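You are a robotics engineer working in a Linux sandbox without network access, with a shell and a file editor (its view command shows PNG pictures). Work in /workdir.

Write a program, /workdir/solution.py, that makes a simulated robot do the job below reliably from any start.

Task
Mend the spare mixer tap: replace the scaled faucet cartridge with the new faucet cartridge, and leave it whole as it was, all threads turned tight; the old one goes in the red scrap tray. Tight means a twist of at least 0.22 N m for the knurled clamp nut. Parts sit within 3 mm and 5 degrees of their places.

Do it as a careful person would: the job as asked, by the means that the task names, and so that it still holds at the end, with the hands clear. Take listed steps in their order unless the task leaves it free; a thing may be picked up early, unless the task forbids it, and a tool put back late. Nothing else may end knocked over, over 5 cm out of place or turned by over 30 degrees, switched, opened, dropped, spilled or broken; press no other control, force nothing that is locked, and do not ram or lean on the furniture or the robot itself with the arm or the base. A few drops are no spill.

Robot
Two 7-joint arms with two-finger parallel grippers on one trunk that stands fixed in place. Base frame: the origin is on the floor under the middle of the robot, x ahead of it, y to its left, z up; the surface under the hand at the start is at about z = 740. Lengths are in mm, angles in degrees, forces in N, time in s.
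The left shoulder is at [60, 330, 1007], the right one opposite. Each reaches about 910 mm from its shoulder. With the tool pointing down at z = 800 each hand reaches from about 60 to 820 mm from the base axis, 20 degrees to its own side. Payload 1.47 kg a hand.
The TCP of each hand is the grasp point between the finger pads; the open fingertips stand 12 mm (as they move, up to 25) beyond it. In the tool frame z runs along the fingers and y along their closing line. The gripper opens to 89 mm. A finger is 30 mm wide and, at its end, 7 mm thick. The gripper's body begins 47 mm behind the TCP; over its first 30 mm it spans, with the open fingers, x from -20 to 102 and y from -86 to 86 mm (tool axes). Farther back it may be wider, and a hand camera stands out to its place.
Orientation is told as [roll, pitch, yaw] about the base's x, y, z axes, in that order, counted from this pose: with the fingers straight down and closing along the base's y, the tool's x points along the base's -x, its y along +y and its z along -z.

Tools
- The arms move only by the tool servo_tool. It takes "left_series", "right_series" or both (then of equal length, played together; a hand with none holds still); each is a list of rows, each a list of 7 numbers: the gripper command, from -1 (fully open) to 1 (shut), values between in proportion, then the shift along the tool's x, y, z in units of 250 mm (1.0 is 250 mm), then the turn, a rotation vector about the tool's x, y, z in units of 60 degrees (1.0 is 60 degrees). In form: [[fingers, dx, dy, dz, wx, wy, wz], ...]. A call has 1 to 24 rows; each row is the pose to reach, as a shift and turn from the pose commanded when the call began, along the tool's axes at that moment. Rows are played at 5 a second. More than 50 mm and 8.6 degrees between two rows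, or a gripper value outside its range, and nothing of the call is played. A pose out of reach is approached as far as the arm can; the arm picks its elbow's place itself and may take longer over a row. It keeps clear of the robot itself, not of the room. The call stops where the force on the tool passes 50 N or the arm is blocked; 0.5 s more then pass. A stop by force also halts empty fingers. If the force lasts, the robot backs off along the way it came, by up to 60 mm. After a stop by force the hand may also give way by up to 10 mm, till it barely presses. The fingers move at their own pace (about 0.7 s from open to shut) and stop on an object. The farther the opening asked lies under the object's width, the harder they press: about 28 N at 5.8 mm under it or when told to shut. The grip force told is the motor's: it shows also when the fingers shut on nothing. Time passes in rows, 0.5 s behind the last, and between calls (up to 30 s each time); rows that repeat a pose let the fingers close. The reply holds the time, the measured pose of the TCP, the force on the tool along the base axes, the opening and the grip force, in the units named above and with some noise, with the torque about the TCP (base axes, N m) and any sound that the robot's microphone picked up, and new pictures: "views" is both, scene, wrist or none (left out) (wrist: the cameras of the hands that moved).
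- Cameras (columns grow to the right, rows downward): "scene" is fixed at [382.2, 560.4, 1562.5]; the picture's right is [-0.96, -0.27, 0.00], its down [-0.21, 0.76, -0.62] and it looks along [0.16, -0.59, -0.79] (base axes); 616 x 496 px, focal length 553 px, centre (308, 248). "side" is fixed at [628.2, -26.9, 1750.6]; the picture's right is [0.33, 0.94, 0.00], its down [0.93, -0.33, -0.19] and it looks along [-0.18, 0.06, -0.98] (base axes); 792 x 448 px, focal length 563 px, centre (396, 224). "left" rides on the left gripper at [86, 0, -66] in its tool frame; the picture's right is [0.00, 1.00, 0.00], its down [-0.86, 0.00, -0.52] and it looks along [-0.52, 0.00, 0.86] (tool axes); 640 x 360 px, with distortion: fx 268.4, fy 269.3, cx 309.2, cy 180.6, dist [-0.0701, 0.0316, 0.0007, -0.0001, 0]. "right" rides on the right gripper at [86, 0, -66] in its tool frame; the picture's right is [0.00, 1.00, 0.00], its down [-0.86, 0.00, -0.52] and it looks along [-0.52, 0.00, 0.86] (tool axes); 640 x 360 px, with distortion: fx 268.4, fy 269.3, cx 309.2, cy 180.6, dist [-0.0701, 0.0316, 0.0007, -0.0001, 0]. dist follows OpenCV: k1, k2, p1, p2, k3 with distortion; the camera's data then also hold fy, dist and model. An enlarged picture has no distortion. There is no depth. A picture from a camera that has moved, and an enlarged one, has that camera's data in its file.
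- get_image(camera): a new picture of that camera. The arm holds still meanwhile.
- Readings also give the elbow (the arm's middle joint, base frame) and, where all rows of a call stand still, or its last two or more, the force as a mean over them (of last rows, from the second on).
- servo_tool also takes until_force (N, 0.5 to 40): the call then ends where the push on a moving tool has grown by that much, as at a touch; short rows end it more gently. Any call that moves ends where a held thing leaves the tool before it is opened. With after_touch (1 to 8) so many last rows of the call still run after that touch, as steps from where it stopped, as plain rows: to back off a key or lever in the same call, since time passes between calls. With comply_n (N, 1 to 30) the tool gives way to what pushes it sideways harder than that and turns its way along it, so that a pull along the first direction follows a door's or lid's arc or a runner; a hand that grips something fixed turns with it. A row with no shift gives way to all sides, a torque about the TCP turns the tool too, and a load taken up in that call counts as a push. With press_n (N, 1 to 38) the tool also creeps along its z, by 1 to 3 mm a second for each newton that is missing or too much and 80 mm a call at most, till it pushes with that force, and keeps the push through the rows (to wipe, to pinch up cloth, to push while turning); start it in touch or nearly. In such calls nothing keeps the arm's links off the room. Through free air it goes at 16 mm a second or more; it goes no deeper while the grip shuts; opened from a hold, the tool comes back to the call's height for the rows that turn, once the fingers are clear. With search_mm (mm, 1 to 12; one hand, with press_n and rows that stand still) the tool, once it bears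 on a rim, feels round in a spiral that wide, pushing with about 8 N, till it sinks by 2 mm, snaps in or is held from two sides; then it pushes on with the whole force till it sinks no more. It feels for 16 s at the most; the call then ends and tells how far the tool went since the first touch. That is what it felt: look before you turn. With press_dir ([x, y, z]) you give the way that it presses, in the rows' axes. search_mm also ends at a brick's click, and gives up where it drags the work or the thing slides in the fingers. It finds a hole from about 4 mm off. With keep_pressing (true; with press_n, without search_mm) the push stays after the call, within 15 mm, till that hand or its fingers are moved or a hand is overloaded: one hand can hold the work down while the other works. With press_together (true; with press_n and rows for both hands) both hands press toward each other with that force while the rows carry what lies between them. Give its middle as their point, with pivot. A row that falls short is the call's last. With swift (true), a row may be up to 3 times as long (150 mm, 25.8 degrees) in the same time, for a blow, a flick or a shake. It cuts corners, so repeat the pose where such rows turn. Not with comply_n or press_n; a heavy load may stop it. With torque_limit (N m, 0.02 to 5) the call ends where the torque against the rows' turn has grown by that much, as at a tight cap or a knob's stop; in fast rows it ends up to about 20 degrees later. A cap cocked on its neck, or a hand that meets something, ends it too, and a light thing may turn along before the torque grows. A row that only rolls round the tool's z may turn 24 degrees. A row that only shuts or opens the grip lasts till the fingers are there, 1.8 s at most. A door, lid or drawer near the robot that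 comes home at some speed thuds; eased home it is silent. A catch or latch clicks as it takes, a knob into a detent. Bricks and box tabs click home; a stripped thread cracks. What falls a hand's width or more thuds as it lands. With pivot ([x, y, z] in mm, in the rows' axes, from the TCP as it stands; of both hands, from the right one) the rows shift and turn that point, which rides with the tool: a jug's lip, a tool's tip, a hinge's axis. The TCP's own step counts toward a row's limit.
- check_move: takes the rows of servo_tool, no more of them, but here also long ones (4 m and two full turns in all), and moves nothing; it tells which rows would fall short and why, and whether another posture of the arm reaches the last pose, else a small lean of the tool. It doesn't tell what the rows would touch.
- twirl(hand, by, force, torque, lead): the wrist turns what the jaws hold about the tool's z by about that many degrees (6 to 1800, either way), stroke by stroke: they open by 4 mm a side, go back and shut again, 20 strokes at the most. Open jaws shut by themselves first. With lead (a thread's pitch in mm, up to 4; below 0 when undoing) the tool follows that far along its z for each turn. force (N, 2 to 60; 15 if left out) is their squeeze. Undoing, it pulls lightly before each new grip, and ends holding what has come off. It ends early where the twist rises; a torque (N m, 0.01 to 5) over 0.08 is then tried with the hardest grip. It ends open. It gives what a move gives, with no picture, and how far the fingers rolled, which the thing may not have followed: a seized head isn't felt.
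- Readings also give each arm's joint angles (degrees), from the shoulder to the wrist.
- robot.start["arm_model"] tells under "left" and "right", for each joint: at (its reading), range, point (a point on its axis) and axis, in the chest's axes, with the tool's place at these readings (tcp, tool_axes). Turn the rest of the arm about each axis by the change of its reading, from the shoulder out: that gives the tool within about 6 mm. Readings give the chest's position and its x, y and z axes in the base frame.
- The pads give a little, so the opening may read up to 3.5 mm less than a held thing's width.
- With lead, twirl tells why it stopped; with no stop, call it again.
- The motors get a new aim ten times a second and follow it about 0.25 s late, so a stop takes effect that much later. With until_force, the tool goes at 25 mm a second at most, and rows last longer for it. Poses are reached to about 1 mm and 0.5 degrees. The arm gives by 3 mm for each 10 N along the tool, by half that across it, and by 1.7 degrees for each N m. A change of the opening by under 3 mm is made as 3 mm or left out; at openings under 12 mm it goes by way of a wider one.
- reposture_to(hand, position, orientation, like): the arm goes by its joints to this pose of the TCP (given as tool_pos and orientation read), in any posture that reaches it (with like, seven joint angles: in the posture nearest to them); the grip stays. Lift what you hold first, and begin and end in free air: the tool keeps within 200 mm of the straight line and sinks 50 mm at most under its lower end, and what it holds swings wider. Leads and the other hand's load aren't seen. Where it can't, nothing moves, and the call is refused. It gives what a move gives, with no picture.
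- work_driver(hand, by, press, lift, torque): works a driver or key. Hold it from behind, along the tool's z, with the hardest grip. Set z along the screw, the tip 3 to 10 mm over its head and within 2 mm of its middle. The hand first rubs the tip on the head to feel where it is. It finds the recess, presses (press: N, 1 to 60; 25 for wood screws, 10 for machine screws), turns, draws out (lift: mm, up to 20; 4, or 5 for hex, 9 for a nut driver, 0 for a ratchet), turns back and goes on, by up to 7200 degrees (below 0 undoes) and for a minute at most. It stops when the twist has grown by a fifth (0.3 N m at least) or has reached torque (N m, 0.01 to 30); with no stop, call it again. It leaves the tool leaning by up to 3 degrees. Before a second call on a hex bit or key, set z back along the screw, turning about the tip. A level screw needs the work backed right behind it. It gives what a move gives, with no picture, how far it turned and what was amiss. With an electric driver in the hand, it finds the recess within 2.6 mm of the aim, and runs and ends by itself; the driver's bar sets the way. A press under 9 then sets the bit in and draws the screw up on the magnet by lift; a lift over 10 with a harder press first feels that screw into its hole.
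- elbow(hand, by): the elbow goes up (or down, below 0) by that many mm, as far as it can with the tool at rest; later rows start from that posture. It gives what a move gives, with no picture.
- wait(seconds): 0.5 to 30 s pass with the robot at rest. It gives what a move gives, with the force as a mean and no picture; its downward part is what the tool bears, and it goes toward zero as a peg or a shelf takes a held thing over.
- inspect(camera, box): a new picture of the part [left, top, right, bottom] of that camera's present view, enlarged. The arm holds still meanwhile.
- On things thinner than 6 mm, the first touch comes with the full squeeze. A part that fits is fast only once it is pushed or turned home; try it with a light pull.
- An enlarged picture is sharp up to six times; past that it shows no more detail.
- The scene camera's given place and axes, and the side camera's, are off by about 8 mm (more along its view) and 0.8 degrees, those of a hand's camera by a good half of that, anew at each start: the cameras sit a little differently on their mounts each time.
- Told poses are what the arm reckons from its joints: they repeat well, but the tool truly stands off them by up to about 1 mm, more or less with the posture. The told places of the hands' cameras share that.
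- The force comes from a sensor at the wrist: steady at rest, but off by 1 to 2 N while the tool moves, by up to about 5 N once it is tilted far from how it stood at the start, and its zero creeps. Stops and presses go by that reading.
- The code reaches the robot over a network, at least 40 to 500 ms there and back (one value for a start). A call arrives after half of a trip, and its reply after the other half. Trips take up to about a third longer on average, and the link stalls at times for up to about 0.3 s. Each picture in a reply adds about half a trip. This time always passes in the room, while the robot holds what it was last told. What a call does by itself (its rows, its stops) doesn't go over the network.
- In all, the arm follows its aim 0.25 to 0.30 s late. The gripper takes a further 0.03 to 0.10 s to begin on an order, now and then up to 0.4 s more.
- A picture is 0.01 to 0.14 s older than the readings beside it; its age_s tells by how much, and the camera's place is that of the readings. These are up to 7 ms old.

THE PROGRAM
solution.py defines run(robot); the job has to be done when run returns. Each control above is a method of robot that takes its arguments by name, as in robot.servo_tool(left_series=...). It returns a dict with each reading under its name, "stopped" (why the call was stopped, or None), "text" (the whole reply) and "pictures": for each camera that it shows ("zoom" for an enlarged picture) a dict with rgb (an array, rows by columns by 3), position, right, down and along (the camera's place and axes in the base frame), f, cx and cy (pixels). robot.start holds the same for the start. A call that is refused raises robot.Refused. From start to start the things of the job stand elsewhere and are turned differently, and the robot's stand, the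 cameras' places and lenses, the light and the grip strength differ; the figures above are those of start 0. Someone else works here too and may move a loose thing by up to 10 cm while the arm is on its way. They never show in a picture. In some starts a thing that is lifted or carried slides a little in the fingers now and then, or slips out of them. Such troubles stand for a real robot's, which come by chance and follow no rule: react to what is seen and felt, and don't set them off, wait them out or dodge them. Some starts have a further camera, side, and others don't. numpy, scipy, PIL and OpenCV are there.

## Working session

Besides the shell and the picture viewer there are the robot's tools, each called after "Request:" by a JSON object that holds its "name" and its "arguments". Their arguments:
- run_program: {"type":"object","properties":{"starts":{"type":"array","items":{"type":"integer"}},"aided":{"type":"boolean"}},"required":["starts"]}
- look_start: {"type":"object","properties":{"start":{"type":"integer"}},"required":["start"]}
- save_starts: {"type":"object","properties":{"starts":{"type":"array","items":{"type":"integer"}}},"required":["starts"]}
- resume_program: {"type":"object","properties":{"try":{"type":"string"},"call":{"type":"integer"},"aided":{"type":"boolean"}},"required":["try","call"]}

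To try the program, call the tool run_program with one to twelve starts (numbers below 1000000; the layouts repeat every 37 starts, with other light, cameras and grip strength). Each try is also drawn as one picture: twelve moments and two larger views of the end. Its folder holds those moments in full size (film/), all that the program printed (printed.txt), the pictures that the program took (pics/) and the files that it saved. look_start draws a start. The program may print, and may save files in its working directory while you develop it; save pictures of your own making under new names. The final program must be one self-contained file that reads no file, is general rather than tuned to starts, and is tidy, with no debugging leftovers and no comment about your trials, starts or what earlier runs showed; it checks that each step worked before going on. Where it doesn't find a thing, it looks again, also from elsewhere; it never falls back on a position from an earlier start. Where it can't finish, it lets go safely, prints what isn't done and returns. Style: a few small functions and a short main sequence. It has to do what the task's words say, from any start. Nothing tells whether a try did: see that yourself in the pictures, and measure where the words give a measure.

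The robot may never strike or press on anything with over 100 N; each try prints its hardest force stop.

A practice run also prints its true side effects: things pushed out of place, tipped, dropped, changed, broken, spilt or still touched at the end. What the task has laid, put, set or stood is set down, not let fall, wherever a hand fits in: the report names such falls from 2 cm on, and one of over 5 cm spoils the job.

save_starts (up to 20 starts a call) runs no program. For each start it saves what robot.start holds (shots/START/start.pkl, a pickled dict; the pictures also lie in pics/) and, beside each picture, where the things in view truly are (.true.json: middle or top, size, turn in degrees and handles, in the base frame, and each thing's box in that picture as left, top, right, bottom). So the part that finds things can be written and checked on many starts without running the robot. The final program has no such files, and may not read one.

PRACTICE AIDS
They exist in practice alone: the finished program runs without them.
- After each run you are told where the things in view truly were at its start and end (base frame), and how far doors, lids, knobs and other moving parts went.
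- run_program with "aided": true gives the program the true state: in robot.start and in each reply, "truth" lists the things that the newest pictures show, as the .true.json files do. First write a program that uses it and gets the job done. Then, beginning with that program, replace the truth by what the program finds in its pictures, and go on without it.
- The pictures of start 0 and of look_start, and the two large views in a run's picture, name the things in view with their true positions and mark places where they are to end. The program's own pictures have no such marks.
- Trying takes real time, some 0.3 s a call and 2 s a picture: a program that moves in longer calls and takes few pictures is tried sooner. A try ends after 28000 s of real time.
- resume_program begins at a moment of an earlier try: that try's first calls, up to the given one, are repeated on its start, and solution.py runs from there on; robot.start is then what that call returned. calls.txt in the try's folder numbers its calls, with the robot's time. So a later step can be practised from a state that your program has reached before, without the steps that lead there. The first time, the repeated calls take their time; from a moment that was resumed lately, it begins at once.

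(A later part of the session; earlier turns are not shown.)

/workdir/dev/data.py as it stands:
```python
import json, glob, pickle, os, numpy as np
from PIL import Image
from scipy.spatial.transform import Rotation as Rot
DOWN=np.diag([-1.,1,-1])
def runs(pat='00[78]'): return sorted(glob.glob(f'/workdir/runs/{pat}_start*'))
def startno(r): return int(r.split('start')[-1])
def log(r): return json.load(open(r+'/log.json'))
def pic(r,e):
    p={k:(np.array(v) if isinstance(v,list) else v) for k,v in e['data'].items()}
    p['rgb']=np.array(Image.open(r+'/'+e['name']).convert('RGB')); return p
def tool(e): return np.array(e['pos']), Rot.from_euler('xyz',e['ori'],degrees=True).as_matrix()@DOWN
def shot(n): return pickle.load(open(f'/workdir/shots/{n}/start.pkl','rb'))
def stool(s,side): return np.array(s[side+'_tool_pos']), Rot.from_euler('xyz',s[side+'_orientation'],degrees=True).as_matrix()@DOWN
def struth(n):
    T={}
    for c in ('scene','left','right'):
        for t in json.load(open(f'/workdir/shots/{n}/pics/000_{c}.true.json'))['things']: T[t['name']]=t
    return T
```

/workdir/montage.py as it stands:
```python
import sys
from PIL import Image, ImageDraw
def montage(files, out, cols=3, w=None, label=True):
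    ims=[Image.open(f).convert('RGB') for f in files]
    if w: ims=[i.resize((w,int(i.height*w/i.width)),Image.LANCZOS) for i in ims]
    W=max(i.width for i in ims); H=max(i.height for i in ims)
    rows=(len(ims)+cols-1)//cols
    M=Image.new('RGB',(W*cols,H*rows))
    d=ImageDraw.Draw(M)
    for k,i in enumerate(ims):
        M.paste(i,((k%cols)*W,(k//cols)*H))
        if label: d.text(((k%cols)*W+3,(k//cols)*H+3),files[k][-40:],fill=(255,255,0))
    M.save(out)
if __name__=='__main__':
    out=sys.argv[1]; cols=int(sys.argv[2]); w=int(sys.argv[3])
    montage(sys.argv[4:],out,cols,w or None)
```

```bash
cd /workdir && cat dev/sim.py && cat dev/stage.py && cat dev/all.py && cat dev/tr.py && cat dev/slips.py
```

```text
"""Crude kinematic world with drawn pictures, to catch logic errors before a slow run."""
import sys, time; sys.path.insert(0,'/workdir'); sys.path.insert(0,'/workdir/dev')
from u import *
import final
COL=dict(mat=(110,130,150),wood=(190,135,105),any=(140,135,128),red=(190,40,40),wall=(120,118,112),metal=(160,155,148),hole=(100,118,138),brass=(200,150,40),khaki=(150,130,95),blue=(50,80,160),white=(190,190,195),stack=(140,135,128),dark=(20,20,20))
class Sim:
    show=False
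    class Refused(Exception): pass
    def __init__(s,n,troubles=()):
        st=shot(n); T=struth(n); d=np.array(T['faucet dome']['centre'][:2]); c=T['new faucet cartridge']
        s.P={'mat':level(d-[60,0],MAT,0),'tap':level(d,MAT,180),'tray':level(d+[10,290],MAT,0),'new':level(c['centre'],MAT,c['yaw']+90)}
        for k in('old','nut','dome','lever'): s.P[k]=s.seat(k)
        s.H={k:hpose(stool(st,k)) for k in('left','right')}; s.gap={'left':89,'right':89}; s.held={'left':None,'right':None}
        s.pic=st['pictures']; s.t=0; s.turned=1100; s.j2={'left':-20,'right':-20}; s.text=''; s.calls=0; s.pics=0; s.troubles=list(troubles); s.fz=0; s.mz=0
        s.start=s.reply(); s.start['pictures']={k:s.render(k) for k in s.H}
    def seat(s,k): return s.P['tap'].then(level((0,0),PARTS[k].seat,180*(k in('old','new'))))
    def reply(s,stopped=None):
        r=dict(time=s.t,stopped=stopped,text=s.text); s.text=''
        for k,h in s.H.items():
            y,p,ro=Rotation.from_matrix(h.axes).as_euler('ZYX',degrees=True)
            r.update({k+'_tool_pos':list(h.at.round(1)),k+'_orientation':[-ro,-p,wrap(y-180)],k+'_force':[0,0,s.fz],k+'_moment':[0,0,s.mz],k+'_finger_gap':s.gap[k],k+'_gripper_force':0,k+'_joint angles':[0,s.j2[k],0,0,0,0,0]})
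        return r
    def render(s,k):
        p=dict(s.pic[k]); h=s.H[k]; A=h.axes@FL
        p.update(position=h.place([86,0,66]),right=A@[0,1,0],down=A@[-.857,0,-.515],along=A@[-.515,0,.857],dist=[0]*5,rgb=np.full((360,640,3),(200,190,180),np.uint8))
        v=View(p); im=p['rgb']; things=[]
        for n,q in s.P.items():
            pcs=pieces_of(n,q)
            if n=='tap': pcs=pcs[:4]
            if n=='new':
                pcs=pcs+[('white',q.place(LUG))] if q.axes[:,0]@(v.origin-q.at)>20 else pcs
            if n=='lever' and q.upright>.8: pcs=pcs+[('red',q.place(rings((1.5,26))))]
            things.append((-1e4 if n=='mat' else -5e3 if n in('tray','tap') else q.at[2],pcs))
        g=s.gap[k]/2; tip=-fingertip(s.gap[k])
        things.append((1e4,[('dark',h.place(np.vstack([box((-15,15),(a*g,a*(g+7)),(tip,tip+14)),box((-15,15),(a*g,a*(g+20)),[25])]))) for a in(1,-1)]))
        for _,pcs in sorted(things,key=lambda t:t[0]):
            for c,q in pcs:
                if c=='mat':
                    for x in range(-160,160,40):
                        for y in range(-390,390,60):
                            w=s.P['mat'].place(box((x,x+40),(y,y+60),[0]))
                            if ((w-v.origin)@p['along']).min()>10: im[v.mask(w)]=COL[c]
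                elif ((q-v.origin)@p['along']).min()>10: im[v.mask(q)]=COL[c]
        return p
    def get_image(s,camera):
        s.t+=.7; s.pics+=1; return dict(text='taken',stopped=None,pictures={camera:s.render(camera)})
    def reposture_to(s,hand,position,orientation,like=None):
        s.H[hand]=Pose(np.array(position),turn(orientation[2]+180,-orientation[1],-orientation[0])); s.j2[hand]=20; s.t+=3; s.show and print('  swing',hand,np.round(position),np.round(orientation),__import__('ik').ik(hand,s.H[hand],np.array(like),(.03,)*7)[:2]); s.carry(hand); return s.reply()
    def carry(s,k):
        if s.held[k]: n,g=s.held[k]; s.P[n]=s.H[k].then(g)
    def ontap(s,n): return apart(s.P[n].at,s.P['tap'].at)<8 and s.P[n].at[2]<990
    def depth(s,k):
        h=s.H[k]
        if s.held[k]:
            n=s.held[k][0]; p=s.P[n]
            if s.ontap(n):
                z=s.seat(n).at[2]+((1100-s.turned)/240 if n=='nut' else 0)
                if n in('new','lever') and abs(wrap(p.yaw-s.seat(n).yaw))>6: z+=14
                return z-p.at[2]
            return MAT+4*(apart(p.at,s.P['tray'].at)<50)-p.place(points_of(n))[:,2].min()
        tops=[s.P[n].at[2]+PARTS[n].height for n in PARTS if s.ontap(n) and apart(h.at,s.P[n].at)<10 and (s.gap[k]<PARTS[n].width-3)]
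        tops+=[s.P[n].at[2]+PARTS[n].height for n in('nut','dome') if s.gap[k]<5 and s.P[n].upright>.8 and apart(h.at,s.P[n].at)<10]
        return max(tops+[MAT])-(h.at[2]-fingertip(s.gap[k]))
    def servo_tool(s,left_series=None,right_series=None,**kw):
        s.calls+=1; stopped=None; s.fz=0
        for k,rows in(('left',left_series),('right',right_series)):
            if rows is None: continue
            assert 1<=len(rows)<=24,len(rows); json.dumps([rows,kw])
            a=np.array([[0]*7]+rows); d=np.diff(a,axis=0); assert np.abs(a[:,0]).max()<=1
            assert np.linalg.norm(d[:,1:4],axis=1).max()*250<=50,d
            assert np.linalg.norm(d[:,4:],axis=1).max()*60<=(24 if np.abs(d[:,4:6]).max()==0 else 8.6),np.linalg.norm(d[:,4:],axis=1)*60
            want=(1-rows[-1][0])*44.5; h0=s.H[k]
            if s.held[k] and want>5: s.held[k]=None
            if not s.held[k]:
                old=s.gap[k]; s.gap[k]=want
                def W(n):
                    g=h0.seen_from(s.P[n])
                    if g.upright>.8: return PARTS[n].width if norm(g.at-PARTS[n].grip*UP)<9 else -1
                    G,w=grasps(n,s.P[n])
                    if s.P[n].upright<.8 and min(norm(q.at-g.at) for q in G)<7: return w
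                    return -1
                near=[n for n in PARTS if old>W(n)>want]
                if near:
                    n=near[0]; g=s.P[n].seen_from(h0); s.gap[k]=W(n)
                    if s.ontap(n): h0=s.H[k]=h0.moved(h0.axes[:,1]*g.at[1])
                    s.held[k]=n,g._replace(at=g.at*[1,s.P[n].upright<.8 or h0.upright<.8,1]); s.carry(k)
            done=0
            for row in rows:
                s.t+=.2; prev=s.H[k]; row=np.array(row)
                s.H[k]=h0.then(Pose(row[1:4]*[250,-250,-250],Rotation.from_rotvec(row[4:]*[60,-60,-60],degrees=True).as_matrix())); s.carry(k)
                sh=np.array([60,330*(1 if k=='left' else -1)]); w=s.H[k].place(247*UP)
                if np.hypot(apart(w,sh)-76,w[2]-1007)>650: print('OUT OF REACH',k,s.H[k].at)
                if s.H[k].upright>.5 and abs(wrap(s.H[k].yaw-np.degrees(np.arctan2(*(s.H[k].at[:2]-sh)[::-1]))))>173: print('WRIST',k,s.H[k].at,s.H[k].yaw)
                if s.held[k] and s.held[k][0]=='nut' and s.ontap('nut') and s.P['nut'].at[2]<862:
                    s.turned=max(0,s.turned-wrap(s.H[k].yaw-prev.yaw)); s.mz=max(0,s.turned-1080)*.03
                    if s.turned>0:
                        dz=s.seat('nut').at[2]+(1100-s.turned)/240-s.P['nut'].at[2]; s.fz=dz*3; s.H[k]=s.H[k].moved(dz*UP); s.carry(k)
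                    if s.mz>kw.get('torque_limit',9): stopped='torque grew'; break
                if not s.held[k] and s.gap[k]<1 and apart(s.H[k].at,prev.at)>1 and abs(s.H[k].at[2]-prev.at[2])<.5:
                    tip=s.H[k].place(-24.5*UP); d=s.H[k].at-prev.at
                    for n in PARTS:
                        q=s.P[n].place(points_of(n))
                        if q[:,2].max()>tip[2] and tip[2]<800 and cv2.pointPolygonTest(cv2.convexHull(q[:,:2].astype(np.float32)),tuple(tip[:2]),True)>-9: s.P[n]=s.P[n].moved(d)
                dp=s.depth(k)
                if dp>0:
                    s.H[k]=s.H[k].moved(dp*UP); s.carry(k)
                    if 'until_force' in kw and s.H[k].at[2]<h0.at[2]: stopped='force changed'; break
                    if dp>2: print('HIT',k,s.H[k].at,dp)
                for tr in s.troubles:
                    if tr[0]=='slip' and s.held[k] and s.held[k][0]==tr[1] and s.t>tr[2] and s.H[k].at[2]>860 and apart(s.H[k].at,s.P['tap'].at)>175:
                        s.P[tr[1]]=resting(tr[1],s.H[k].at[:2]+[10,25],MAT,turn(tr[4] if len(tr)>4 else 140,*RESTS[tr[1]][tr[3]])); s.held[k]=None; s.gap[k]=0; s.troubles.remove(tr); stopped='the held thing left the tool'; print('SLIP',tr)
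                    elif tr[0]=='move' and s.t>tr[2] and apart(s.H[k].at,s.P[tr[1]].at)<20 and s.H[k].at[2]<tr[3] and not s.held[k]:
                        s.P[tr[1]]=s.P[tr[1]].moved(np.array(tr[4],float)); s.troubles.remove(tr); print('MOVE',tr)
                if stopped: break
            if 'search_mm' in kw: stopped='held from two sides'
            if kw.get('press_n',0)>20: s.text='heard: snap'
            s.t+=.8
        return s.reply(stopped)
def main(n,troubles=()):
    r=Sim(n,troubles); t=time.time(); P=final.persist
    def persist(bench,step,name):
        P(bench,step,name)
        if VERBOSE: print(f'{r.t:.0f}s cpu {time.time()-t:.0f}',step.__name__,name,(r.P[name].at-r.P['tap'].at).round(0),bench.eye.side)
    final.persist=persist; final.run(r); final.persist=P
    print(n,'t',round(r.t),'cpu',round(time.time()-t),'calls',r.calls,'pics',r.pics,'turned',round(r.turned),[(k,(r.P[k].at-r.seat(k).at).round(1).tolist(),round(wrap(r.P[k].yaw-r.seat(k).yaw))) for k in('new','lever')],'old',(r.P['old'].at-r.P['tray'].at).round())
VERBOSE=True
if __name__=='__main__':
    Sim.show=len(sys.argv)>3; main(int(sys.argv[1]),eval(sys.argv[2]) if len(sys.argv)>2 else ())
"""build solution.py = final + wrap + staged drops:  python stage.py"""
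import sys; sys.path.insert(0,'/workdir/dev')
from data import *
PLANS=eval(open('/workdir/dev/plans.txt').read())
keyed={(*[round(v) for v in struth(n)['faucet dome']['centre'][:2]],round(struth(n)['new faucet cartridge']['centre'][0])):p for n,p in PLANS.items()}
code='''

# ---- development experiment: open the fingers during a carry
_PLANS = %r
_DROPS, _move, _put = [], Hand.move, put_down
def _staged(self, target, within=1.2):
    names = [f.function for f in _inspect.stack(0)]
    way = target.at - self.pose.at
    for drop in _DROPS[:1]:
        name, phase, kind, share = drop.split()
        if self.load == name and ('set_on' in names) == (phase == 'on') and 'hand_over' not in names and (
                norm(way[:2]) > 60 if kind == 'across' else kind == 'rise' and way[2] > 6 and norm(way[:2]) < 5):
            _DROPS.pop(0)
            _move(self, self.pose.moved(float(share) * way), 3); self.load = None
            self.jaws(self.width + 12); self.jaws(0); print('DROPPED', drop)
            raise Miss('staged')
    return _move(self, target, within)
Hand.move = _staged
def put_down(bench, hand, pose):
    name = hand.load
    _put(bench, hand, pose)
    if _DROPS and _DROPS[0].split()[::2] == [name, 'shove']:
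        x, y = map(float, _DROPS.pop(0).split()[3].split(','))
        pose = bench.poses[name]; middle = pose.place(middle_of(name)); goal = bench.poses['tap'].at + [x, y, 0]
        if name == 'lever': middle = pose.place([12, 0, 10])
        way = (goal - middle) * [1, 1, 0]; far = norm(way); way /= far
        start = level(middle - 50 * way, MAT + 6 + fingertip(0), np.degrees(np.arctan2(-way[1], -way[0])))
        hand.jaws(0); hand.travel(start.moved(50 * UP), 3); hand.feel(start.at); hand.feel(start.at + (far + 18) * way, 4); hand.feel(hand.pose.at - 8 * way)
        print('SHOVED', name); bench.fallen.add(name); bench.locate(name)
_main = _run
def _run(robot):
    T = {t['name']: t for t in robot.start.get('truth') or []}
    if 'faucet dome' in T and 'new faucet cartridge' in T:
        key = np.array([*T['faucet dome']['centre'][:2], T['new faucet cartridge']['centre'][0]])
        _DROPS[:] = next((p for k, p in _PLANS.items() if abs(key - k).max() < 3), [])
    print('PLAN', _DROPS)
    return _main(robot)
''' % keyed
open('/workdir/solution.py','w').write(open('/workdir/final.py').read()+open('/workdir/dev/wrap.py').read()+code)
import sim; sim.VERBOSE=False
for n in range(20): sim.main(n)
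import sys,re
run=sys.argv[1]; t0=float(sys.argv[2]) if len(sys.argv)>2 else 0; t1=float(sys.argv[3]) if len(sys.argv)>3 else 1e9; pat=sys.argv[4] if len(sys.argv)>4 else ''
for l in open(f'/workdir/runs/{run}/trace.txt'):
    m=re.match(r'\[([\d.]+)\]',l)
    if m and t0<=float(m[1])<=t1 and re.search(pat,l):
        if re.search(r'/view . p\d+.png \| *$',l): continue
        l=re.sub(r' J( -?\d+){7}','',l); l=re.sub(r' gf [\d.]+','',l); l=re.sub(r'O (\S+) (\S+) (\S+)',lambda m:'Y '+m[3] if abs(float(m[1]))<.7 and abs(float(m[2]))<.7 else m[0],l)
        l=re.sub(r'M \S+ \S+ (\S+)',lambda m:'Mz '+m[1] if abs(float(m[1]))>.07 else '',l); l=re.sub(r'(#\d+) (?:\w+/)*(\w+/\w+)',r'\1 \2',l)
        l=re.sub(r'F (\S+) (\S+) (\S+) ',lambda m:m[0] if max(abs(float(v)) for v in m.groups())>2 else '',l)
        l=re.sub(r'seated \{.*\}','',l); l=l.replace(' up 0.00 0.00 1.00','').replace('.0 ',' ').replace('until_force','uf')
        l=re.sub(r'stopped in row (\d+) \(\w+ hand\): (the )?',r'STOP\1 ',l); l=re.sub(r'force on the tool changed.*','force',l); l=re.sub(r'; the commanded.*','',l)
        print(l.rstrip()[:230])
import sys,re,glob
sys.path.insert(0,'/workdir/dev')
from data import *
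for run in sys.argv[1:]:
  for f in sorted(glob.glob(f'/workdir/runs/{run}_start*/trace.txt')):
    n=int(f.split('/')[-2].split('start')[1]); L=open(f).read().split('\n')
    try: tap=np.array(struth(n%37)['faucet dome']['centre'][:2])
    except Exception: tap=np.zeros(2)
    for i,l in enumerate(L):
        if 'fingers are empty' in l:
            name=re.search(r'(lever|dome|nut|old|new)',l.split('PRINT')[1])[1]
            prev=[k for k in L[:i] if re.search(r' P \S+ \S+ \S+ O',k)]
            P=[np.array([float(v) for v in re.search(r' P (\S+) (\S+) (\S+)',k).groups()])-[*tap,748] for k in prev[-2:]]
            seen=[]
            for k in L[i-1:i+40]:
                m=re.search(rf' {name}:(\S+) (\S+) (\S+) y(\S+) t(\S+)',k)
                if m: seen.append(f"({float(m[1])-tap[0]:.0f},{float(m[2])-tap[1]:.0f},{float(m[3])-748:.0f} t{m[5]})")
            print(f.split('/')[-2],l.split()[0],name,prev[-1].split()[2],P[0].round(),P[1].round(),*seen[:2])
```

```bash
cd /workdir && python dev/slips.py 009 010 011 012 013; python dev/tr.py 013_start4 0 900 'PRINT|left the tool' | head -20; grep -h "left the tool" runs/*/trace.txt | wc -l; grep -h "fingers are empty" runs/*/trace.txt | wc -l
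```

```text
010_start18 [296.3] new look/travel/rise/move [  74. -167.   78.] [  73. -168.  222.] (68,-166,36 t0) (70,-166,36 t1)
010_start18 [544.8] dome lay_aside/put_down/travel/move [  3.   0. 222.] [  12. -199.  222.] (14,-192,16 t0) (13,-192,17 t0)
011_start15 [309.3] old fetch/hand_over/rise/move [-179.  190.   35.] [-178.  190.  222.] (-95,222,16 t101) (-98,221,16 t90)
011_start16 [71.7] dome lay_aside/put_down/travel/move [  1.   1. 222.] [ -67. -318.  223.] (-64,-300,16 t0)
011_start19 [238.2] dome rise/move [ -0.  -0. 169.] [ -1.  -1. 223.] (13,1,137 t37)
011_start3 [275.9] new set_on/travel/rise/move [-116. -222.   78.] [-117. -222.  199.] (-116,-224,36 t0) (-115,-224,36 t1)
012_start12 [130.4] lever put_down/travel/rise/move [-88. 296. 384.] [-88. 296. 296.] (-27,160,18 t124) (-41,158,12 t177)
012_start14 [32.9] lever lay_aside/put_down/travel/move [ -1.  -1. 221.] [-110. -211.  221.] (-82,-201,13 t176) (-82,-201,12 t177)
012_start14 [205.0] dome fetch/hand_over/move [-122.  316.  222.] [-136.  198.  270.] (-114,249,18 t173) (-116,247,16 t180)
012_start14 [634.5] nut fetch/hand_over/rise/move [-136.  318.   25.] [-135.  319.  214.] (-158,322,8 t180) (-158,321,8 t180)
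012_start14 [696.4] nut fetch/hand_over/rise/move [-158.  320.   25.] [-158.  320.  198.] (-176,314,8 t180)
012_start15 [76.7] dome lay_aside/put_down/travel/move [  28. -319.  222.] [  28. -320.   95.] (43,-306,16 t0)
012_start19 [325.8] new lay_aside/put_down/travel/stroke [-131.  216.  222.] [-130.  216.  222.] (-131,215,36 t0) (-129,215,36 t0)
012_start5 [29.3] lever lay_aside/put_down/travel/move [  1.   1. 222.] [-30. -58. 222.] (-136,-52,48 t107) (-129,-98,15 t104)
012_start5 [105.5] lever put_down/travel/rise/move [-103.  277.  312.] [-104.  276.  231.] (-82,194,13 t176) (-82,194,12 t177)
012_start5 [260.6] lever put_down/travel/rise/move [-154.  215.   31.] [-154.  216.  207.] (-170,153,12 t177) (-170,153,13 t176)
012_start5 [284.6] lever fetch/hand_over/rise/move [-136.  156.   27.] [-136.  156.  103.] (-169,153,12 t177) (-169,154,13 t173)
012_start5 [314.6] lever fetch/hand_over/rise/move [-135.  154.   28.] [-135.  153.   93.] (-168,162,12 t177) (-168,163,13 t176)
012_start5 [339.8] lever fetch/hand_over/rise/move [-134.  159.   27.] [-135.  159.   92.] (-166,176,12 t177) (-165,176,13 t177)
012_start7 [452.6] lever set_on/travel/rise/move [  12. -335.   31.] [  12. -335.  174.] (-3,-322,9 t20) (-7,-319,210 t6)
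013_start2 [500.8] nut put_down/travel/rise/move [ -5.  -2. 188.] [ -5.  -2. 222.] (-4,-2,128 t180)
013_start3 [552.4] lever fetch/hand_over/rise/move [  -7. -306.   41.] [  -7. -306.  201.] (-43,-310,12 t177) (-44,-310,12 t177)
013_start4 [139.9] nut remove/lay_aside/take_off/feel [  0.   1. 140.] [  0.   0. 168.] (0,0,120 t0) (3,1,174 t7)
013_start7 [41.9] lever put_down/put_down/travel/move [  22. -235.  223.] [  26. -270.  222.] (108,-191,12 t11) (107,-193,11 t13)
[0.0] PRINT PLAN ['dome off across .5', 'lever on across 1']
[74.3] PRINT DROPPED dome off across .5
[74.3] PRINT remove dome: staged
[139.9] #78 take_off/feel r 10 uf=25 P 658.1 -69.6 915.7 Y -6.6  gap 10.1 |  nut:658 -70 868 y23 t0 old:659 -69 868 y-97 t0 STOP7 held thing left the tool
[139.9] PRINT remove nut: the fingers are empty
[148.4] PRINT remove nut: it is not on the tap
[199.7] PRINT remove nut: cannot see the nut
[212.5] PRINT remove nut: it is not on the tap
[267.9] PRINT remove nut: cannot see the nut
[280.6] PRINT remove nut: it is not on the tap
[334.8] PRINT remove nut: cannot see the nut
[350.9] PRINT remove nut: it is not on the tap
[407.1] PRINT remove nut: cannot see the nut
[421.5] PRINT remove nut: it is not on the tap
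[476.0] PRINT remove nut: cannot see the nut
[490.5] PRINT remove nut: it is not on the tap
[490.5] PRINT Stopped: twelve tries have failed. Not done: remove nut, scrap old, fit new, fit nut, fit dome, fit lever
41
24
```

```bash
cd /workdir && for f in runs/0{09,10,11,12,13}*/trace.txt; do grep -B1 "fingers are empty" $f | grep -v PRINT | grep -v '^--' | sed -E 's/ J( -?[0-9]+){7}//; s/ M \S+ \S+ \S+//' | cut -c1-260 | sed "s|^|$(basename $(dirname $f)) |"; done
```

```text
010_start18 [296.3] #154 look/travel/rise/move r 6  P 730.7 -337.9 969.7 O 0.0 0.1 88.3 F -0.1 0.8 0.0 gap 0.0 gf 21.9 |  new:726.0 -336.0 784.0 y171 t0 stopped in row 6 (right hand): the held thing left the tool; the commanded pose is now the measured one
010_start18 [544.8] #286 lay_aside/put_down/travel/move r 8  P 670.5 -369.1 969.6 O 0.0 0.0 -33.4 F 0.2 0.7 0.3 gap 16.7 gf 3.6 |  dome:672.0 -362.0 764.0 y163 t0 heard: thud stopped in row 8 (right hand): the held thing left the tool; the commanded pose is now the measur
011_start15 [309.3] #169 fetch/hand_over/rise/move r 7  P 379.6 120.0 970.2 O 0.2 0.1 11.0 F 0.3 -0.5 0.3 gap 3.9 gf 3.3 |  old:463.0 152.0 764.0 y-93 t101 stopped in row 7 (right hand): the held thing left the tool; the commanded pose is now the measured one
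011_start16 [71.7] #39 lay_aside/put_down/travel/move r 12  P 541.0 -437.6 971.2 O -0.2 0.2 -42.5 F 0.4 0.4 0.1 gap 0.0 gf 20.0 |  dome:544.0 -420.0 764.0 y-38 t0 heard: thud stopped in row 11 (right hand): the held thing left the tool; the commanded pose is now the measu
011_start19 [238.2] #130 rise/move l 3  P 657.1 29.3 970.7 O 0.1 0.2 90.6 F 0.7 0.2 0.2 gap 21.2 gf 3.5 |  dome:671.0 31.0 885.0 y-92 t37 stopped in row 3 (left hand): the held thing left the tool; the commanded pose is now the measured one
011_start3 [275.9] #144 set_on/travel/rise/move r 6  P 541.4 -391.6 947.3 O 0.0 0.3 179.7 F 0.0 0.0 -0.1 gap 0.0 gf 21.5 |  new:542.0 -394.0 784.0 y0 t0 stopped in row 4 (right hand): the held thing left the tool; the commanded pose is now the measured one
012_start12 [130.4] #50 put_down/travel/rise/move l 24  P 470.4 126.5 1044.5 O -30.6 27.5 37.9 F -0.7 0.1 0.2 gap 0.0 gf 22.7 |  lever:531.0 -10.0 766.0 y14 t124 heard: thud stopped in row 17 (left hand): the held thing left the tool; the commanded pose is now the measure
012_start14 [32.9] #15 lay_aside/put_down/travel/move r 9  P 547.6 -281.1 969.4 O 0.2 -0.4 -22.8 F -0.5 0.2 -0.1 gap 0.0 gf 23.7 |  lever:576.0 -271.0 761.0 y-73 t176 heard: thud stopped in row 8 (right hand): the held thing left the tool; the commanded pose is now the me
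012_start14 [205.0] #85 fetch/hand_over/move l 24  P 522.4 127.9 1017.6 O 1.8 -1.7 130.5 F 0.3 0.0 0.1 gap 0.0 gf 22.2 |  dome:544.0 179.0 766.0 y94 t173 heard: thud stopped in row 21 (left hand): the held thing left the tool; the commanded pose is now the measured one
012_start14 [634.5] #270 fetch/hand_over/rise/move l 8  P 522.7 249.2 961.9 O 0.2 0.0 104.9 F -0.2 -0.1 0.1 gap 0.0 gf 19.2 |  nut:500.0 252.0 756.0 y60 t180 heard: thud stopped in row 7 (left hand): the held thing left the tool; the commanded pose is now the measured one
012_start14 [696.4] #302 fetch/hand_over/rise/move l 8  P 500.1 250.1 945.5 O 0.1 0.0 104.9 F -0.1 -0.6 -0.1 gap 0.0 gf 21.1 |  nut:482.0 244.0 756.0 y63 t180 stopped in row 6 (left hand): the held thing left the tool; the commanded pose is now the measured one
012_start15 [76.7] #41 lay_aside/put_down/travel/move r 5  P 585.9 -389.5 843.0 O 0.2 0.0 -36.6 F 0.0 0.0 0.0 gap 17.2 gf 3.2 |  dome:601.0 -376.0 764.0 y-39 t0 stopped in row 5 (right hand): the held thing left the tool; the commanded pose is now the measured one
012_start19 [325.8] #161 lay_aside/put_down/travel/stroke l 8  P 528.3 245.9 969.9 O 0.0 0.1 41.2 F 0.6 0.2 0.0 gap 0.0 gf 21.9 |  new:527.0 245.0 784.0 y84 t0 heard: thud stopped in row 8 (left hand): the held thing left the tool; the commanded pose is now the measured o
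012_start5 [29.3] #15 lay_aside/put_down/travel/move r 4  P 578.2 -177.7 970.3 O 0.1 0.0 0.0 F -0.1 0.0 0.1 gap 0.0 gf 21.4 |  lever:472.0 -172.0 796.0 y-96 t107 heard: thud stopped in row 4 (right hand): the held thing left the tool; the commanded pose is now the measur
012_start5 [105.5] #46 put_down/travel/rise/move l 19  P 504.3 155.7 979.0 O -8.5 1.3 8.3 F -0.4 0.0 0.2 gap 0.0 gf 22.3 |  lever:526.0 74.0 761.0 y5 t176 heard: thud stopped in row 15 (left hand): the held thing left the tool; the commanded pose is now the measured one
012_start5 [260.6] #112 put_down/travel/rise/move r 7  P 453.7 96.5 955.2 O -0.3 1.4 1.8 F 0.1 0.2 0.2 gap 0.0 gf 22.4 |  lever:438.0 33.0 760.0 y-86 t177 stopped in row 6 (right hand): the held thing left the tool; the commanded pose is now the measured one
012_start5 [284.6] #125 fetch/hand_over/rise/move r 8  P 471.6 35.7 850.9 O -0.2 -0.1 -175.7 F -0.1 -0.2 0.1 gap 0.0 gf 21.3 |  lever:439.0 33.0 760.0 y-90 t177 stopped in row 4 (right hand): the held thing left the tool; the commanded pose is now the measured one
012_start5 [314.6] #142 fetch/hand_over/rise/move r 8  P 472.7 32.7 840.7 O 0.1 0.0 -179.6 F -0.1 0.1 0.0 gap 0.0 gf 19.0 |  lever:440.0 42.0 760.0 y-97 t177 stopped in row 3 (right hand): the held thing left the tool; the commanded pose is now the measured one
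012_start5 [339.8] #156 fetch/hand_over/rise/move r 8  P 473.4 38.8 840.1 O 0.1 0.1 172.6 F -0.1 -0.1 0.0 gap 0.0 gf 20.0 |  lever:442.0 56.0 760.0 y-104 t177 stopped in row 3 (right hand): the held thing left the tool; the commanded pose is now the measured one
012_start7 [452.6] #247 set_on/travel/rise/move r 7  P 620.1 -455.1 921.8 O 0.1 -5.2 -41.9 F -0.5 -0.1 0.7 gap 0.0 gf 20.7 |  lever:605.0 -442.0 757.0 y-125 t20 stopped in row 5 (right hand): the held thing left the tool; the commanded pose is now the measured one
013_start2 [500.8] #266 put_down/travel/rise/move r 3  P 603.1 -122.1 969.7 O 0.1 0.2 -91.7 F 0.0 -0.4 -0.1 gap 17.9 gf 3.1 |  new:605.0 -122.0 868.0 y-95 t0 nut:604.0 -122.0 876.0 y-103 t180 stopped in row 3 (right hand): the held thing left the tool; the commanded pose
013_start3 [552.4] #288 fetch/hand_over/rise/move r 7  P 651.0 -475.6 948.9 O -0.2 -0.1 98.4 F -0.3 0.2 -0.3 gap 0.0 gf 22.7 |  lever:615.0 -480.0 760.0 y95 t177 stopped in row 5 (right hand): the held thing left the tool; the commanded pose is now the measured one
013_start4 [139.9] #78 remove/lay_aside/take_off/feel r 10 until_force=25 P 658.1 -69.6 915.7 O 0.2 -0.1 -6.6 F 0.6 0.1 0.0 gap 10.1 gf 25.9 |  nut:658.0 -70.0 868.0 y23 t0 old:659.0 -69.0 868.0 y-97 t0 stopped in row 7 (right hand): the held thing left the tool; the com
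013_start7 [41.9] #17 put_down/put_down/travel/move r 21  P 634.3 -390.5 970.4 O -0.2 0.1 70.2 F -0.4 0.3 -0.1 gap 0.0 gf 22.7 |  lever:716.0 -311.0 760.0 y78 t11 heard: thud, thud stopped in row 9 (right hand): the held thing left the tool; the commanded pose is now the
```

```bash
cd /workdir && cat dev/v.py dev/v8.py; for s in 6 17 7; do echo == $s; python dev/tr.py 013_start$s 0 900 'PRINT|> spot|> verify|lever:' | head -32 | cut -c1-200; done
```

```text
"""helpers for runs >= 010"""
import sys; sys.path.insert(0,'/workdir'); sys.path.insert(0,'/workdir/dev')
from u import *
import final, functools
class R:
    def __init__(s,n): s.start=shot(n)
@functools.lru_cache(None)
def hand(n,side): return Hand(R(n),side)
def view(r,e,load=None):
    h=hand(startno(r),e['side']); h.pose=hpose(tool(e)); h.gap=e['gap']; h.load=None
    v=h.view({'pictures':{e['side']:pic(r,e)}}); return v
def poses(r,e):
    T=e['truth']; st=struth(startno(r)); d=np.array(st['faucet dome']['centre'][:2])
    P={'mat':level(d-[60,0],MAT,0),'tap':level(d,MAT,180),'tray':level(d+[10,290],MAT,0)}
    for k in PARTS:
        if k in T and T[k][0][2]<800: P[k]=true_pose(k,T[k])
    return P
def bench(r,e):
    b=Bench.__new__(Bench); b.poses=poses(r,e); b.fallen=set(PARTS); b.on_tap=set(); b.strictness=1; return b
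def warm(v): return cv2.applyColorMap(np.clip((v.warmth+.6)/2.4*255,0,255).astype(np.uint8),cv2.COLORMAP_TURBO)[...,::-1]
from v import *
tiles=[]
for r,name,pics in (('012_start4','lever',(3,19,47,49)),('012_start9','nut',(26,37,24)),('012_start4','dome',(47,48,49)),('012_start15','nut',(6,7,8)),('012_start9','dome',(15,16))):
    r='/workdir/runs/'+r; L=log(r)
    for i in pics:
        e=L[i]; b=bench(r,e); b.poses.pop(name,None); v=view(r,e); b.screen(v,name); t=time.time()
        p,s=search(v,name,lambda at:b.floor(name,at),RESTS[name])
        print(r[-11:],name,i,round(s,2),p and (p.place(middle_of(name)).round(),round(p.upright,1),round(p.yaw)),e['truth'][name],round(time.time()-t,1))
        if p: tiles.append(overlay(v,pieces_of(name,p),200))
sheet(tiles,8)
== 6
[0.0] PRINT PLAN ['lever off across .45', 'nut off across .5']
[0.0]   > spot mat True p-1 596.7 25 748 yaw -0.5 s0.67
[0.0]   > spot tap True p-1 655.1 30.6 748 yaw 180 s0.89
[0.0]   > spot tray True p-1 668.8 319.8 748 yaw 90 s0.86
[0.0]   > spot new False p-1
[10.2]   > spot new False p0
[13.4]   > spot new False p1
[18.8]   > spot new False p2
[22.7]   > spot new True p3 714 -162.2 748 yaw 0 s0.57
[25.9]   > spot new True p4 714.2 -162.9 748 yaw 0 s0.63
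[38.0]   > spot tap True p5 658 31.3 748 yaw 179.8 s0.94
[38.0]   > spot tap True p6 658 31.6 748 yaw 179.8 s0.94
[58.8] #26 take_off/feel l 10 uf=25 P 658.8 30.4 955.4 Y -0.4  gap 35 |  lever:624 31 944 y-90 t0 heard: pop
[60.8] #27 rise/move l 2  P 658.6 29.9 970.9 Y -0.4  gap 35 |  lever:624 30 959 y-90 t1
[62.9] #28 travel/move l 5  P 602 112.8 970.8 Y -0.3  gap 35 |  lever:568 113 959 y-90 t1
[64.3] #29 travel/jaws l 1  P 602.2 112.5 970.9 Y -0.4  gap 46.7 |  lever:665 107 794 y-133 t154 heard: thud
[66.1] #30 travel/jaws l 1  P 602.1 112.5 970.7 Y -0.4  gap 0 |  lever:661 126 782 y131 t105
[66.1] PRINT DROPPED lever off across .45
[66.1] PRINT remove lever: staged
[67.7]   > spot lever False p7
[72.3]   > spot lever False p8
[77.6]   > spot lever False p9
[83.8]   > spot lever False p10
[90.5]   > spot lever False p11
[100.2]   > spot lever False p12
[113.4]   > spot lever False p13
[123.0]   > spot lever False p14
[131.8]   > spot lever False p15
[144.7]   > spot lever False p16
[149.1]   > spot lever False p17
[149.1] PRINT remove lever: cannot see the lever
[159.3]   > spot tap True p18 657.4 31.5 748 yaw 179.2 s0.94
== 17
[0.0] PRINT PLAN ['nut off across .3', 'lever on across .8']
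[0.0]   > spot mat True p-1 546.7 36.7 748 yaw 0.2 s0.68
[0.0]   > spot tap True p-1 609.1 35.2 748 yaw -179.8 s0.91
[0.0]   > spot tray True p-1 617.4 327.3 748 yaw 90 s0.84
[0.0]   > spot new True p-1 668.8 -119.4 748 yaw 0 s0.48
[11.4]   > spot tap True p0 607.1 31.7 748 yaw -179.8 s0.96
[11.4]   > spot tap True p1 606.8 31.6 748 yaw -179.8 s0.96
[32.0] #15 take_off/feel r 10 uf=25 P 607.5 30.8 956.8 Y 0  gap 34.8 |  lever:574 30 946 y-90 t1 heard: pop
[33.9] #16 rise/move r 2  P 607.9 30.8 969.5 Y 0  gap 34.8 |  lever:574 30 959 y-90 t1
[36.7] #17 travel/move r 9  P 563.8 -189.4 970.5 Y -12.5  gap 34.8 |  lever:531 -183 959 y-102 t1
[38.6] #18 travel/move r 5  P 563.8 -188.4 848.5 O 0.4 -20 -13.5  gap 34.8 |  lever:536 -182 826 y-103 t20
[43.6] #19 put_down/feel r 22 uf=4 P 564.2 -189.6 777.2 O 0.4 -20 -13.6  gap 34.8 |  lever:536 -183 758 y-103 t16 STOP21 force
[44.9] #20 open_for/jaws r 1  P 564.2 -189.6 777.7 O 0.4 -20 -13.6  gap 60.7 |  lever:536 -183 757 y-103 t19
[47.5]   > spot lever True p2 571.6 -191.2 754 yaw 166.3 up -0.34 0.00 0.94 s0.87
[51.0]   > spot tap True p3 607.2 31.7 748 yaw -179.8 s0.96
[95.6]   > spot dome True p4 478.9 -284.1 748 yaw -113.8 s0.69
[101.8]   > spot tap True p5 607.1 31.9 748 yaw -179.8 s0.96
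[176.4] PRINT DROPPED nut off across .3
[176.4] PRINT remove nut: staged
[177.9]   > spot nut True p6 607.4 -108 764 yaw 0 up -0.00 0.00 -1.00 s0.76
[180.3]   > spot nut True p7 607.2 -108.1 764 yaw 0 up -0.00 0.00 -1.00 s0.68
[183.6]   > spot tap True p8 607.1 31.6 748 yaw -179.8 s0.96
[221.4]   > spot old True p9 474.7 197.4 748 yaw 123.8 s0.90
[230.3]   > spot old True p10 475.8 196.9 748 yaw 125.8 s0.89
[236.5]   > verify old p11 475.8 196.9 748 yaw 129.8
[241.9]   > verify old p12 475.1 196.7 748 yaw 136.8
[257.4]   > spot tray True p13 616.6 321.2 748 yaw 90 s0.81
[268.2]   > spot old True p14 616.6 322.3 752 yaw 33.1 s0.92
[277.5]   > spot new True p15 667.9 -120.8 748 yaw 0 s0.60
[286.2]   > verify new p17 668 -122.9 748 yaw 110.0
[291.5]   > verify new p18 668 -122.2 748 yaw 110.0
[321.1]   > spot tap True p19 607 31.4 748 yaw -179.8 s0.97
== 7
[0.0] PRINT PLAN ['lever off across 1', 'new on across 1']
[0.0]   > spot mat True p-1 550 -118.3 748 yaw 0 s0.69
[0.0]   > spot tap True p-1 611.6 -121.6 748 yaw -179.5 s0.94
[0.0]   > spot tray True p-1 620.8 171.1 748 yaw 90.8 s0.83
[0.0]   > spot new True p-1 497.6 -332.4 748 yaw 0 s0.64
[12.0]   > spot tap True p0 608.8 -120.5 748 yaw -179.5 s0.97
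[12.0]   > spot tap True p1 609.4 -120.7 748 yaw 180 s0.97
[26.9] #13 take_off/feel r 10 uf=25 P 608.8 -120.4 957.8 Y 0.2  gap 34.6 |  lever:574 -121 945 y-90 t1 heard: pop
[28.6] #14 rise/move r 2  P 608.9 -120.7 970 Y 0.2  gap 34.6 |  lever:574 -121 958 y-90 t1
[34.1] #15 travel/move r 24  P 619.8 -237.3 969.6 Y -125.2  gap 34.6 |  lever:639 -210 957 y145 t1
[39.6] #16 travel/move r 24  P 629.9 -354.6 970.6 Y 109.4  gap 34.6 |  lever:641 -387 958 y19 t1
[41.9] #17 travel/move r 21  P 634.3 -390.5 970.4 Y 70.2  gap 0 |  lever:716 -311 760 y78 t11 heard: thud, thud STOP9 held thing left the tool
[41.9] PRINT remove lever: the fingers are empty
[44.9] #18 travel/stroke r 11  P 633.8 -390.9 969.9 Y -35.7  gap 0 |  lever:715 -313 759 y78 t13
[44.9]   > spot lever False p2
[47.5]   > spot lever False p3
[51.3]   > spot lever False p4
[57.1]   > spot lever False p5
[61.2]   > spot lever False p6
[67.7]   > spot lever False p7
[72.1]   > spot lever False p8
[83.6]   > spot lever False p9
[88.7]   > spot lever False p10
[96.0]   > spot lever False p11
[99.2]   > spot lever False p12
[99.2] PRINT remove lever: cannot see the lever
[108.3]   > spot tap True p13 609.2 -120.5 748 yaw -179.8 s0.97
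[112.4] PRINT remove lever: it is not on the tap
[113.7]   > spot lever False p14
[117.6]   > spot lever False p15
[122.0]   > spot lever False p16
[126.4]   > spot lever False p17
```

```bash
cd /workdir && cat dev/u.py; python dev/tr.py 013_start17 500 900 'PRINT|> spot|> verify|lever:' | head -30 | cut -c1-200; python montage.py tmp/m.png 3 620 runs/013_start6/p007.png runs/013_start6/p008.png runs/013_start6/p009.png runs/013_start7/p002.png runs/013_start7/p003.png runs/013_start7/p004.png
```

```text
import sys; sys.path.insert(0,'/workdir')
from final import *
from data import *
import time
FL=np.diag([1.,-1,-1])
def hpose(pr): return Pose(pr[0],pr[1]@FL)
H=dict(lever=31,dome=33,nut=16,old=72,new=72)
def true_pose(name,t):
    c,yaw,tilt=t; c=np.array(c,float)
    if name=='tap': return level(c[:2]+35*np.array([-np.sin(np.radians(yaw)),np.cos(np.radians(yaw))]),MAT,yaw-90)
    if name=='tray': return level(c,MAT,yaw)
    if name=='lever':
        A=turn(yaw-90,tilt); return Pose(c-A@[33.7,0,15.5],A)
    A=turn(yaw+90,tilt); return Pose(c-A@[0,0,H[name]/2],A)
def overlay(v,pieces,size=320,warm=False,draw=True):
    pts=v.project(np.vstack([p for _,p in pieces])); c=(pts.min(0)+pts.max(0))/2; h=np.ptp(pts,axis=0).max()*.62; k=size/2/h
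    A=np.array([[k,0,size/2-k*c[0]],[0,k,size/2-k*c[1]]])
    src=cv2.applyColorMap(np.clip((v.warmth+.6)/2.4*255,0,255).astype(np.uint8),cv2.COLORMAP_TURBO)[...,::-1] if warm else (255*(v.rgb/255.)**.6).astype(np.uint8)
    im=cv2.warpAffine(np.ascontiguousarray(src),A,(size,size),flags=cv2.INTER_LINEAR)
    for _,p in pieces*draw:
        cv2.polylines(im,[cv2.convexHull(np.round((v.project(p)*k+A[:,2])*16).astype(np.int32))],True,(255,0,255),1,cv2.LINE_AA,4)
    return im
def sheet(tiles,cols,out='/workdir/tmp/m.png'):
    tiles=tiles+[tiles[0]*0]*(-len(tiles)%cols)
    Image.fromarray(np.vstack([np.hstack(tiles[i:i+cols]) for i in range(0,len(tiles),cols)])).save(out)
OFF={1:(-1.3,.2),10:(-1,.6),11:(-1,-1.1),12:(-.7,-.3),14:(0,.3),18:(2.1,-.2),2:(.4,-.5),4:(1.8,.2),6:(-1.8,.1),7:(1.1,1.1),8:(-.2,-.8),9:(-1,-.7)}
[565.9]   > spot tap True p28 607.6 31.9 748 yaw -179.8 s0.96
[580.3]   > spot dome True p29 478.4 -284.1 748 yaw -113.8 s0.69
[584.7]   > verify dome p30 479.6 -285.3 748 yaw -113.8
[590.0]   > verify dome p31 478.3 -284.1 748 yaw -113.8
[615.8]   > spot tap True p32 607.5 31.6 748 yaw -179.8 s0.96
[630.0]   > spot tap True p33 607.5 31.8 748 yaw -179.8 s0.96
[640.7]   > spot lever True p34 571.5 -190.8 754 yaw 166.6 up -0.34 0.00 0.94 s0.86
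[645.2]   > verify lever p35 568.7 -190.5 754 yaw 167.1 up -0.34 0.00 0.94
[650.4]   > verify lever p36 572.6 -191.8 754 yaw 167.1 up -0.34 0.00 0.94
[656.5] #304 rise/move r 7  P 563.4 -189.6 969.5 Y -12.8  gap 34.8 |  lever:530 -182 958 y-105 t1
[658.8] #305 travel/move r 7  P 599.5 -13.8 970.2 Y -12.8  gap 34.8 |  lever:566 -6 959 y-105 t1
[660.1] #306 travel/jaws r 1  P 599.6 -14.1 970 Y -12.8  gap 46.8 |  lever:526 -69 783 y25 t123 heard: thud
[661.6] #307 travel/jaws r 1  P 599.5 -14.1 969.9 Y -12.8  gap 0 |  lever:507 -73 763 y75 t104
[661.6] PRINT DROPPED lever on across .8
[661.6] PRINT fit lever: staged
[663.3]   > spot lever True p37 470.4 -67.4 765.5 yaw -30.5 up 0.00 -1.00 0.00 s0.54
[668.5]   > spot lever True p38 534.1 -99.2 765.5 yaw 157 up 0.00 1.00 0.00 s0.53
[680.9] PRINT fit lever: it is not where it was
[689.2]   > spot tap True p40 607.8 31 748 yaw -179.8 s0.96
[692.0]   > spot lever True p41 532 -98.7 765.5 yaw 157 up 0.00 1.00 0.00 s0.56
[701.4] PRINT fit lever: it is not where it was
[709.9]   > spot tap True p43 607.5 31.2 748 yaw -179.8 s0.96
[712.8]   > spot lever True p44 531.9 -98.7 765.5 yaw 157 up 0.00 1.00 0.00 s0.55
[720.8] PRINT fit lever: it is not where it was
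[729.3]   > spot tap True p46 607.8 31 748 yaw -179.8 s0.96
[732.1]   > spot lever True p47 531.9 -98.4 765.5 yaw 157 up 0.00 1.00 0.00 s0.56
[740.2] PRINT fit lever: it is not where it was
[748.6]   > spot tap True p49 607.6 31.1 748 yaw -179.8 s0.96
[751.4]   > spot lever True p50 532.4 -97.9 765.5 yaw 158 up 0.00 1.00 0.00 s0.56
[759.4] PRINT fit lever: it is not where it was
```

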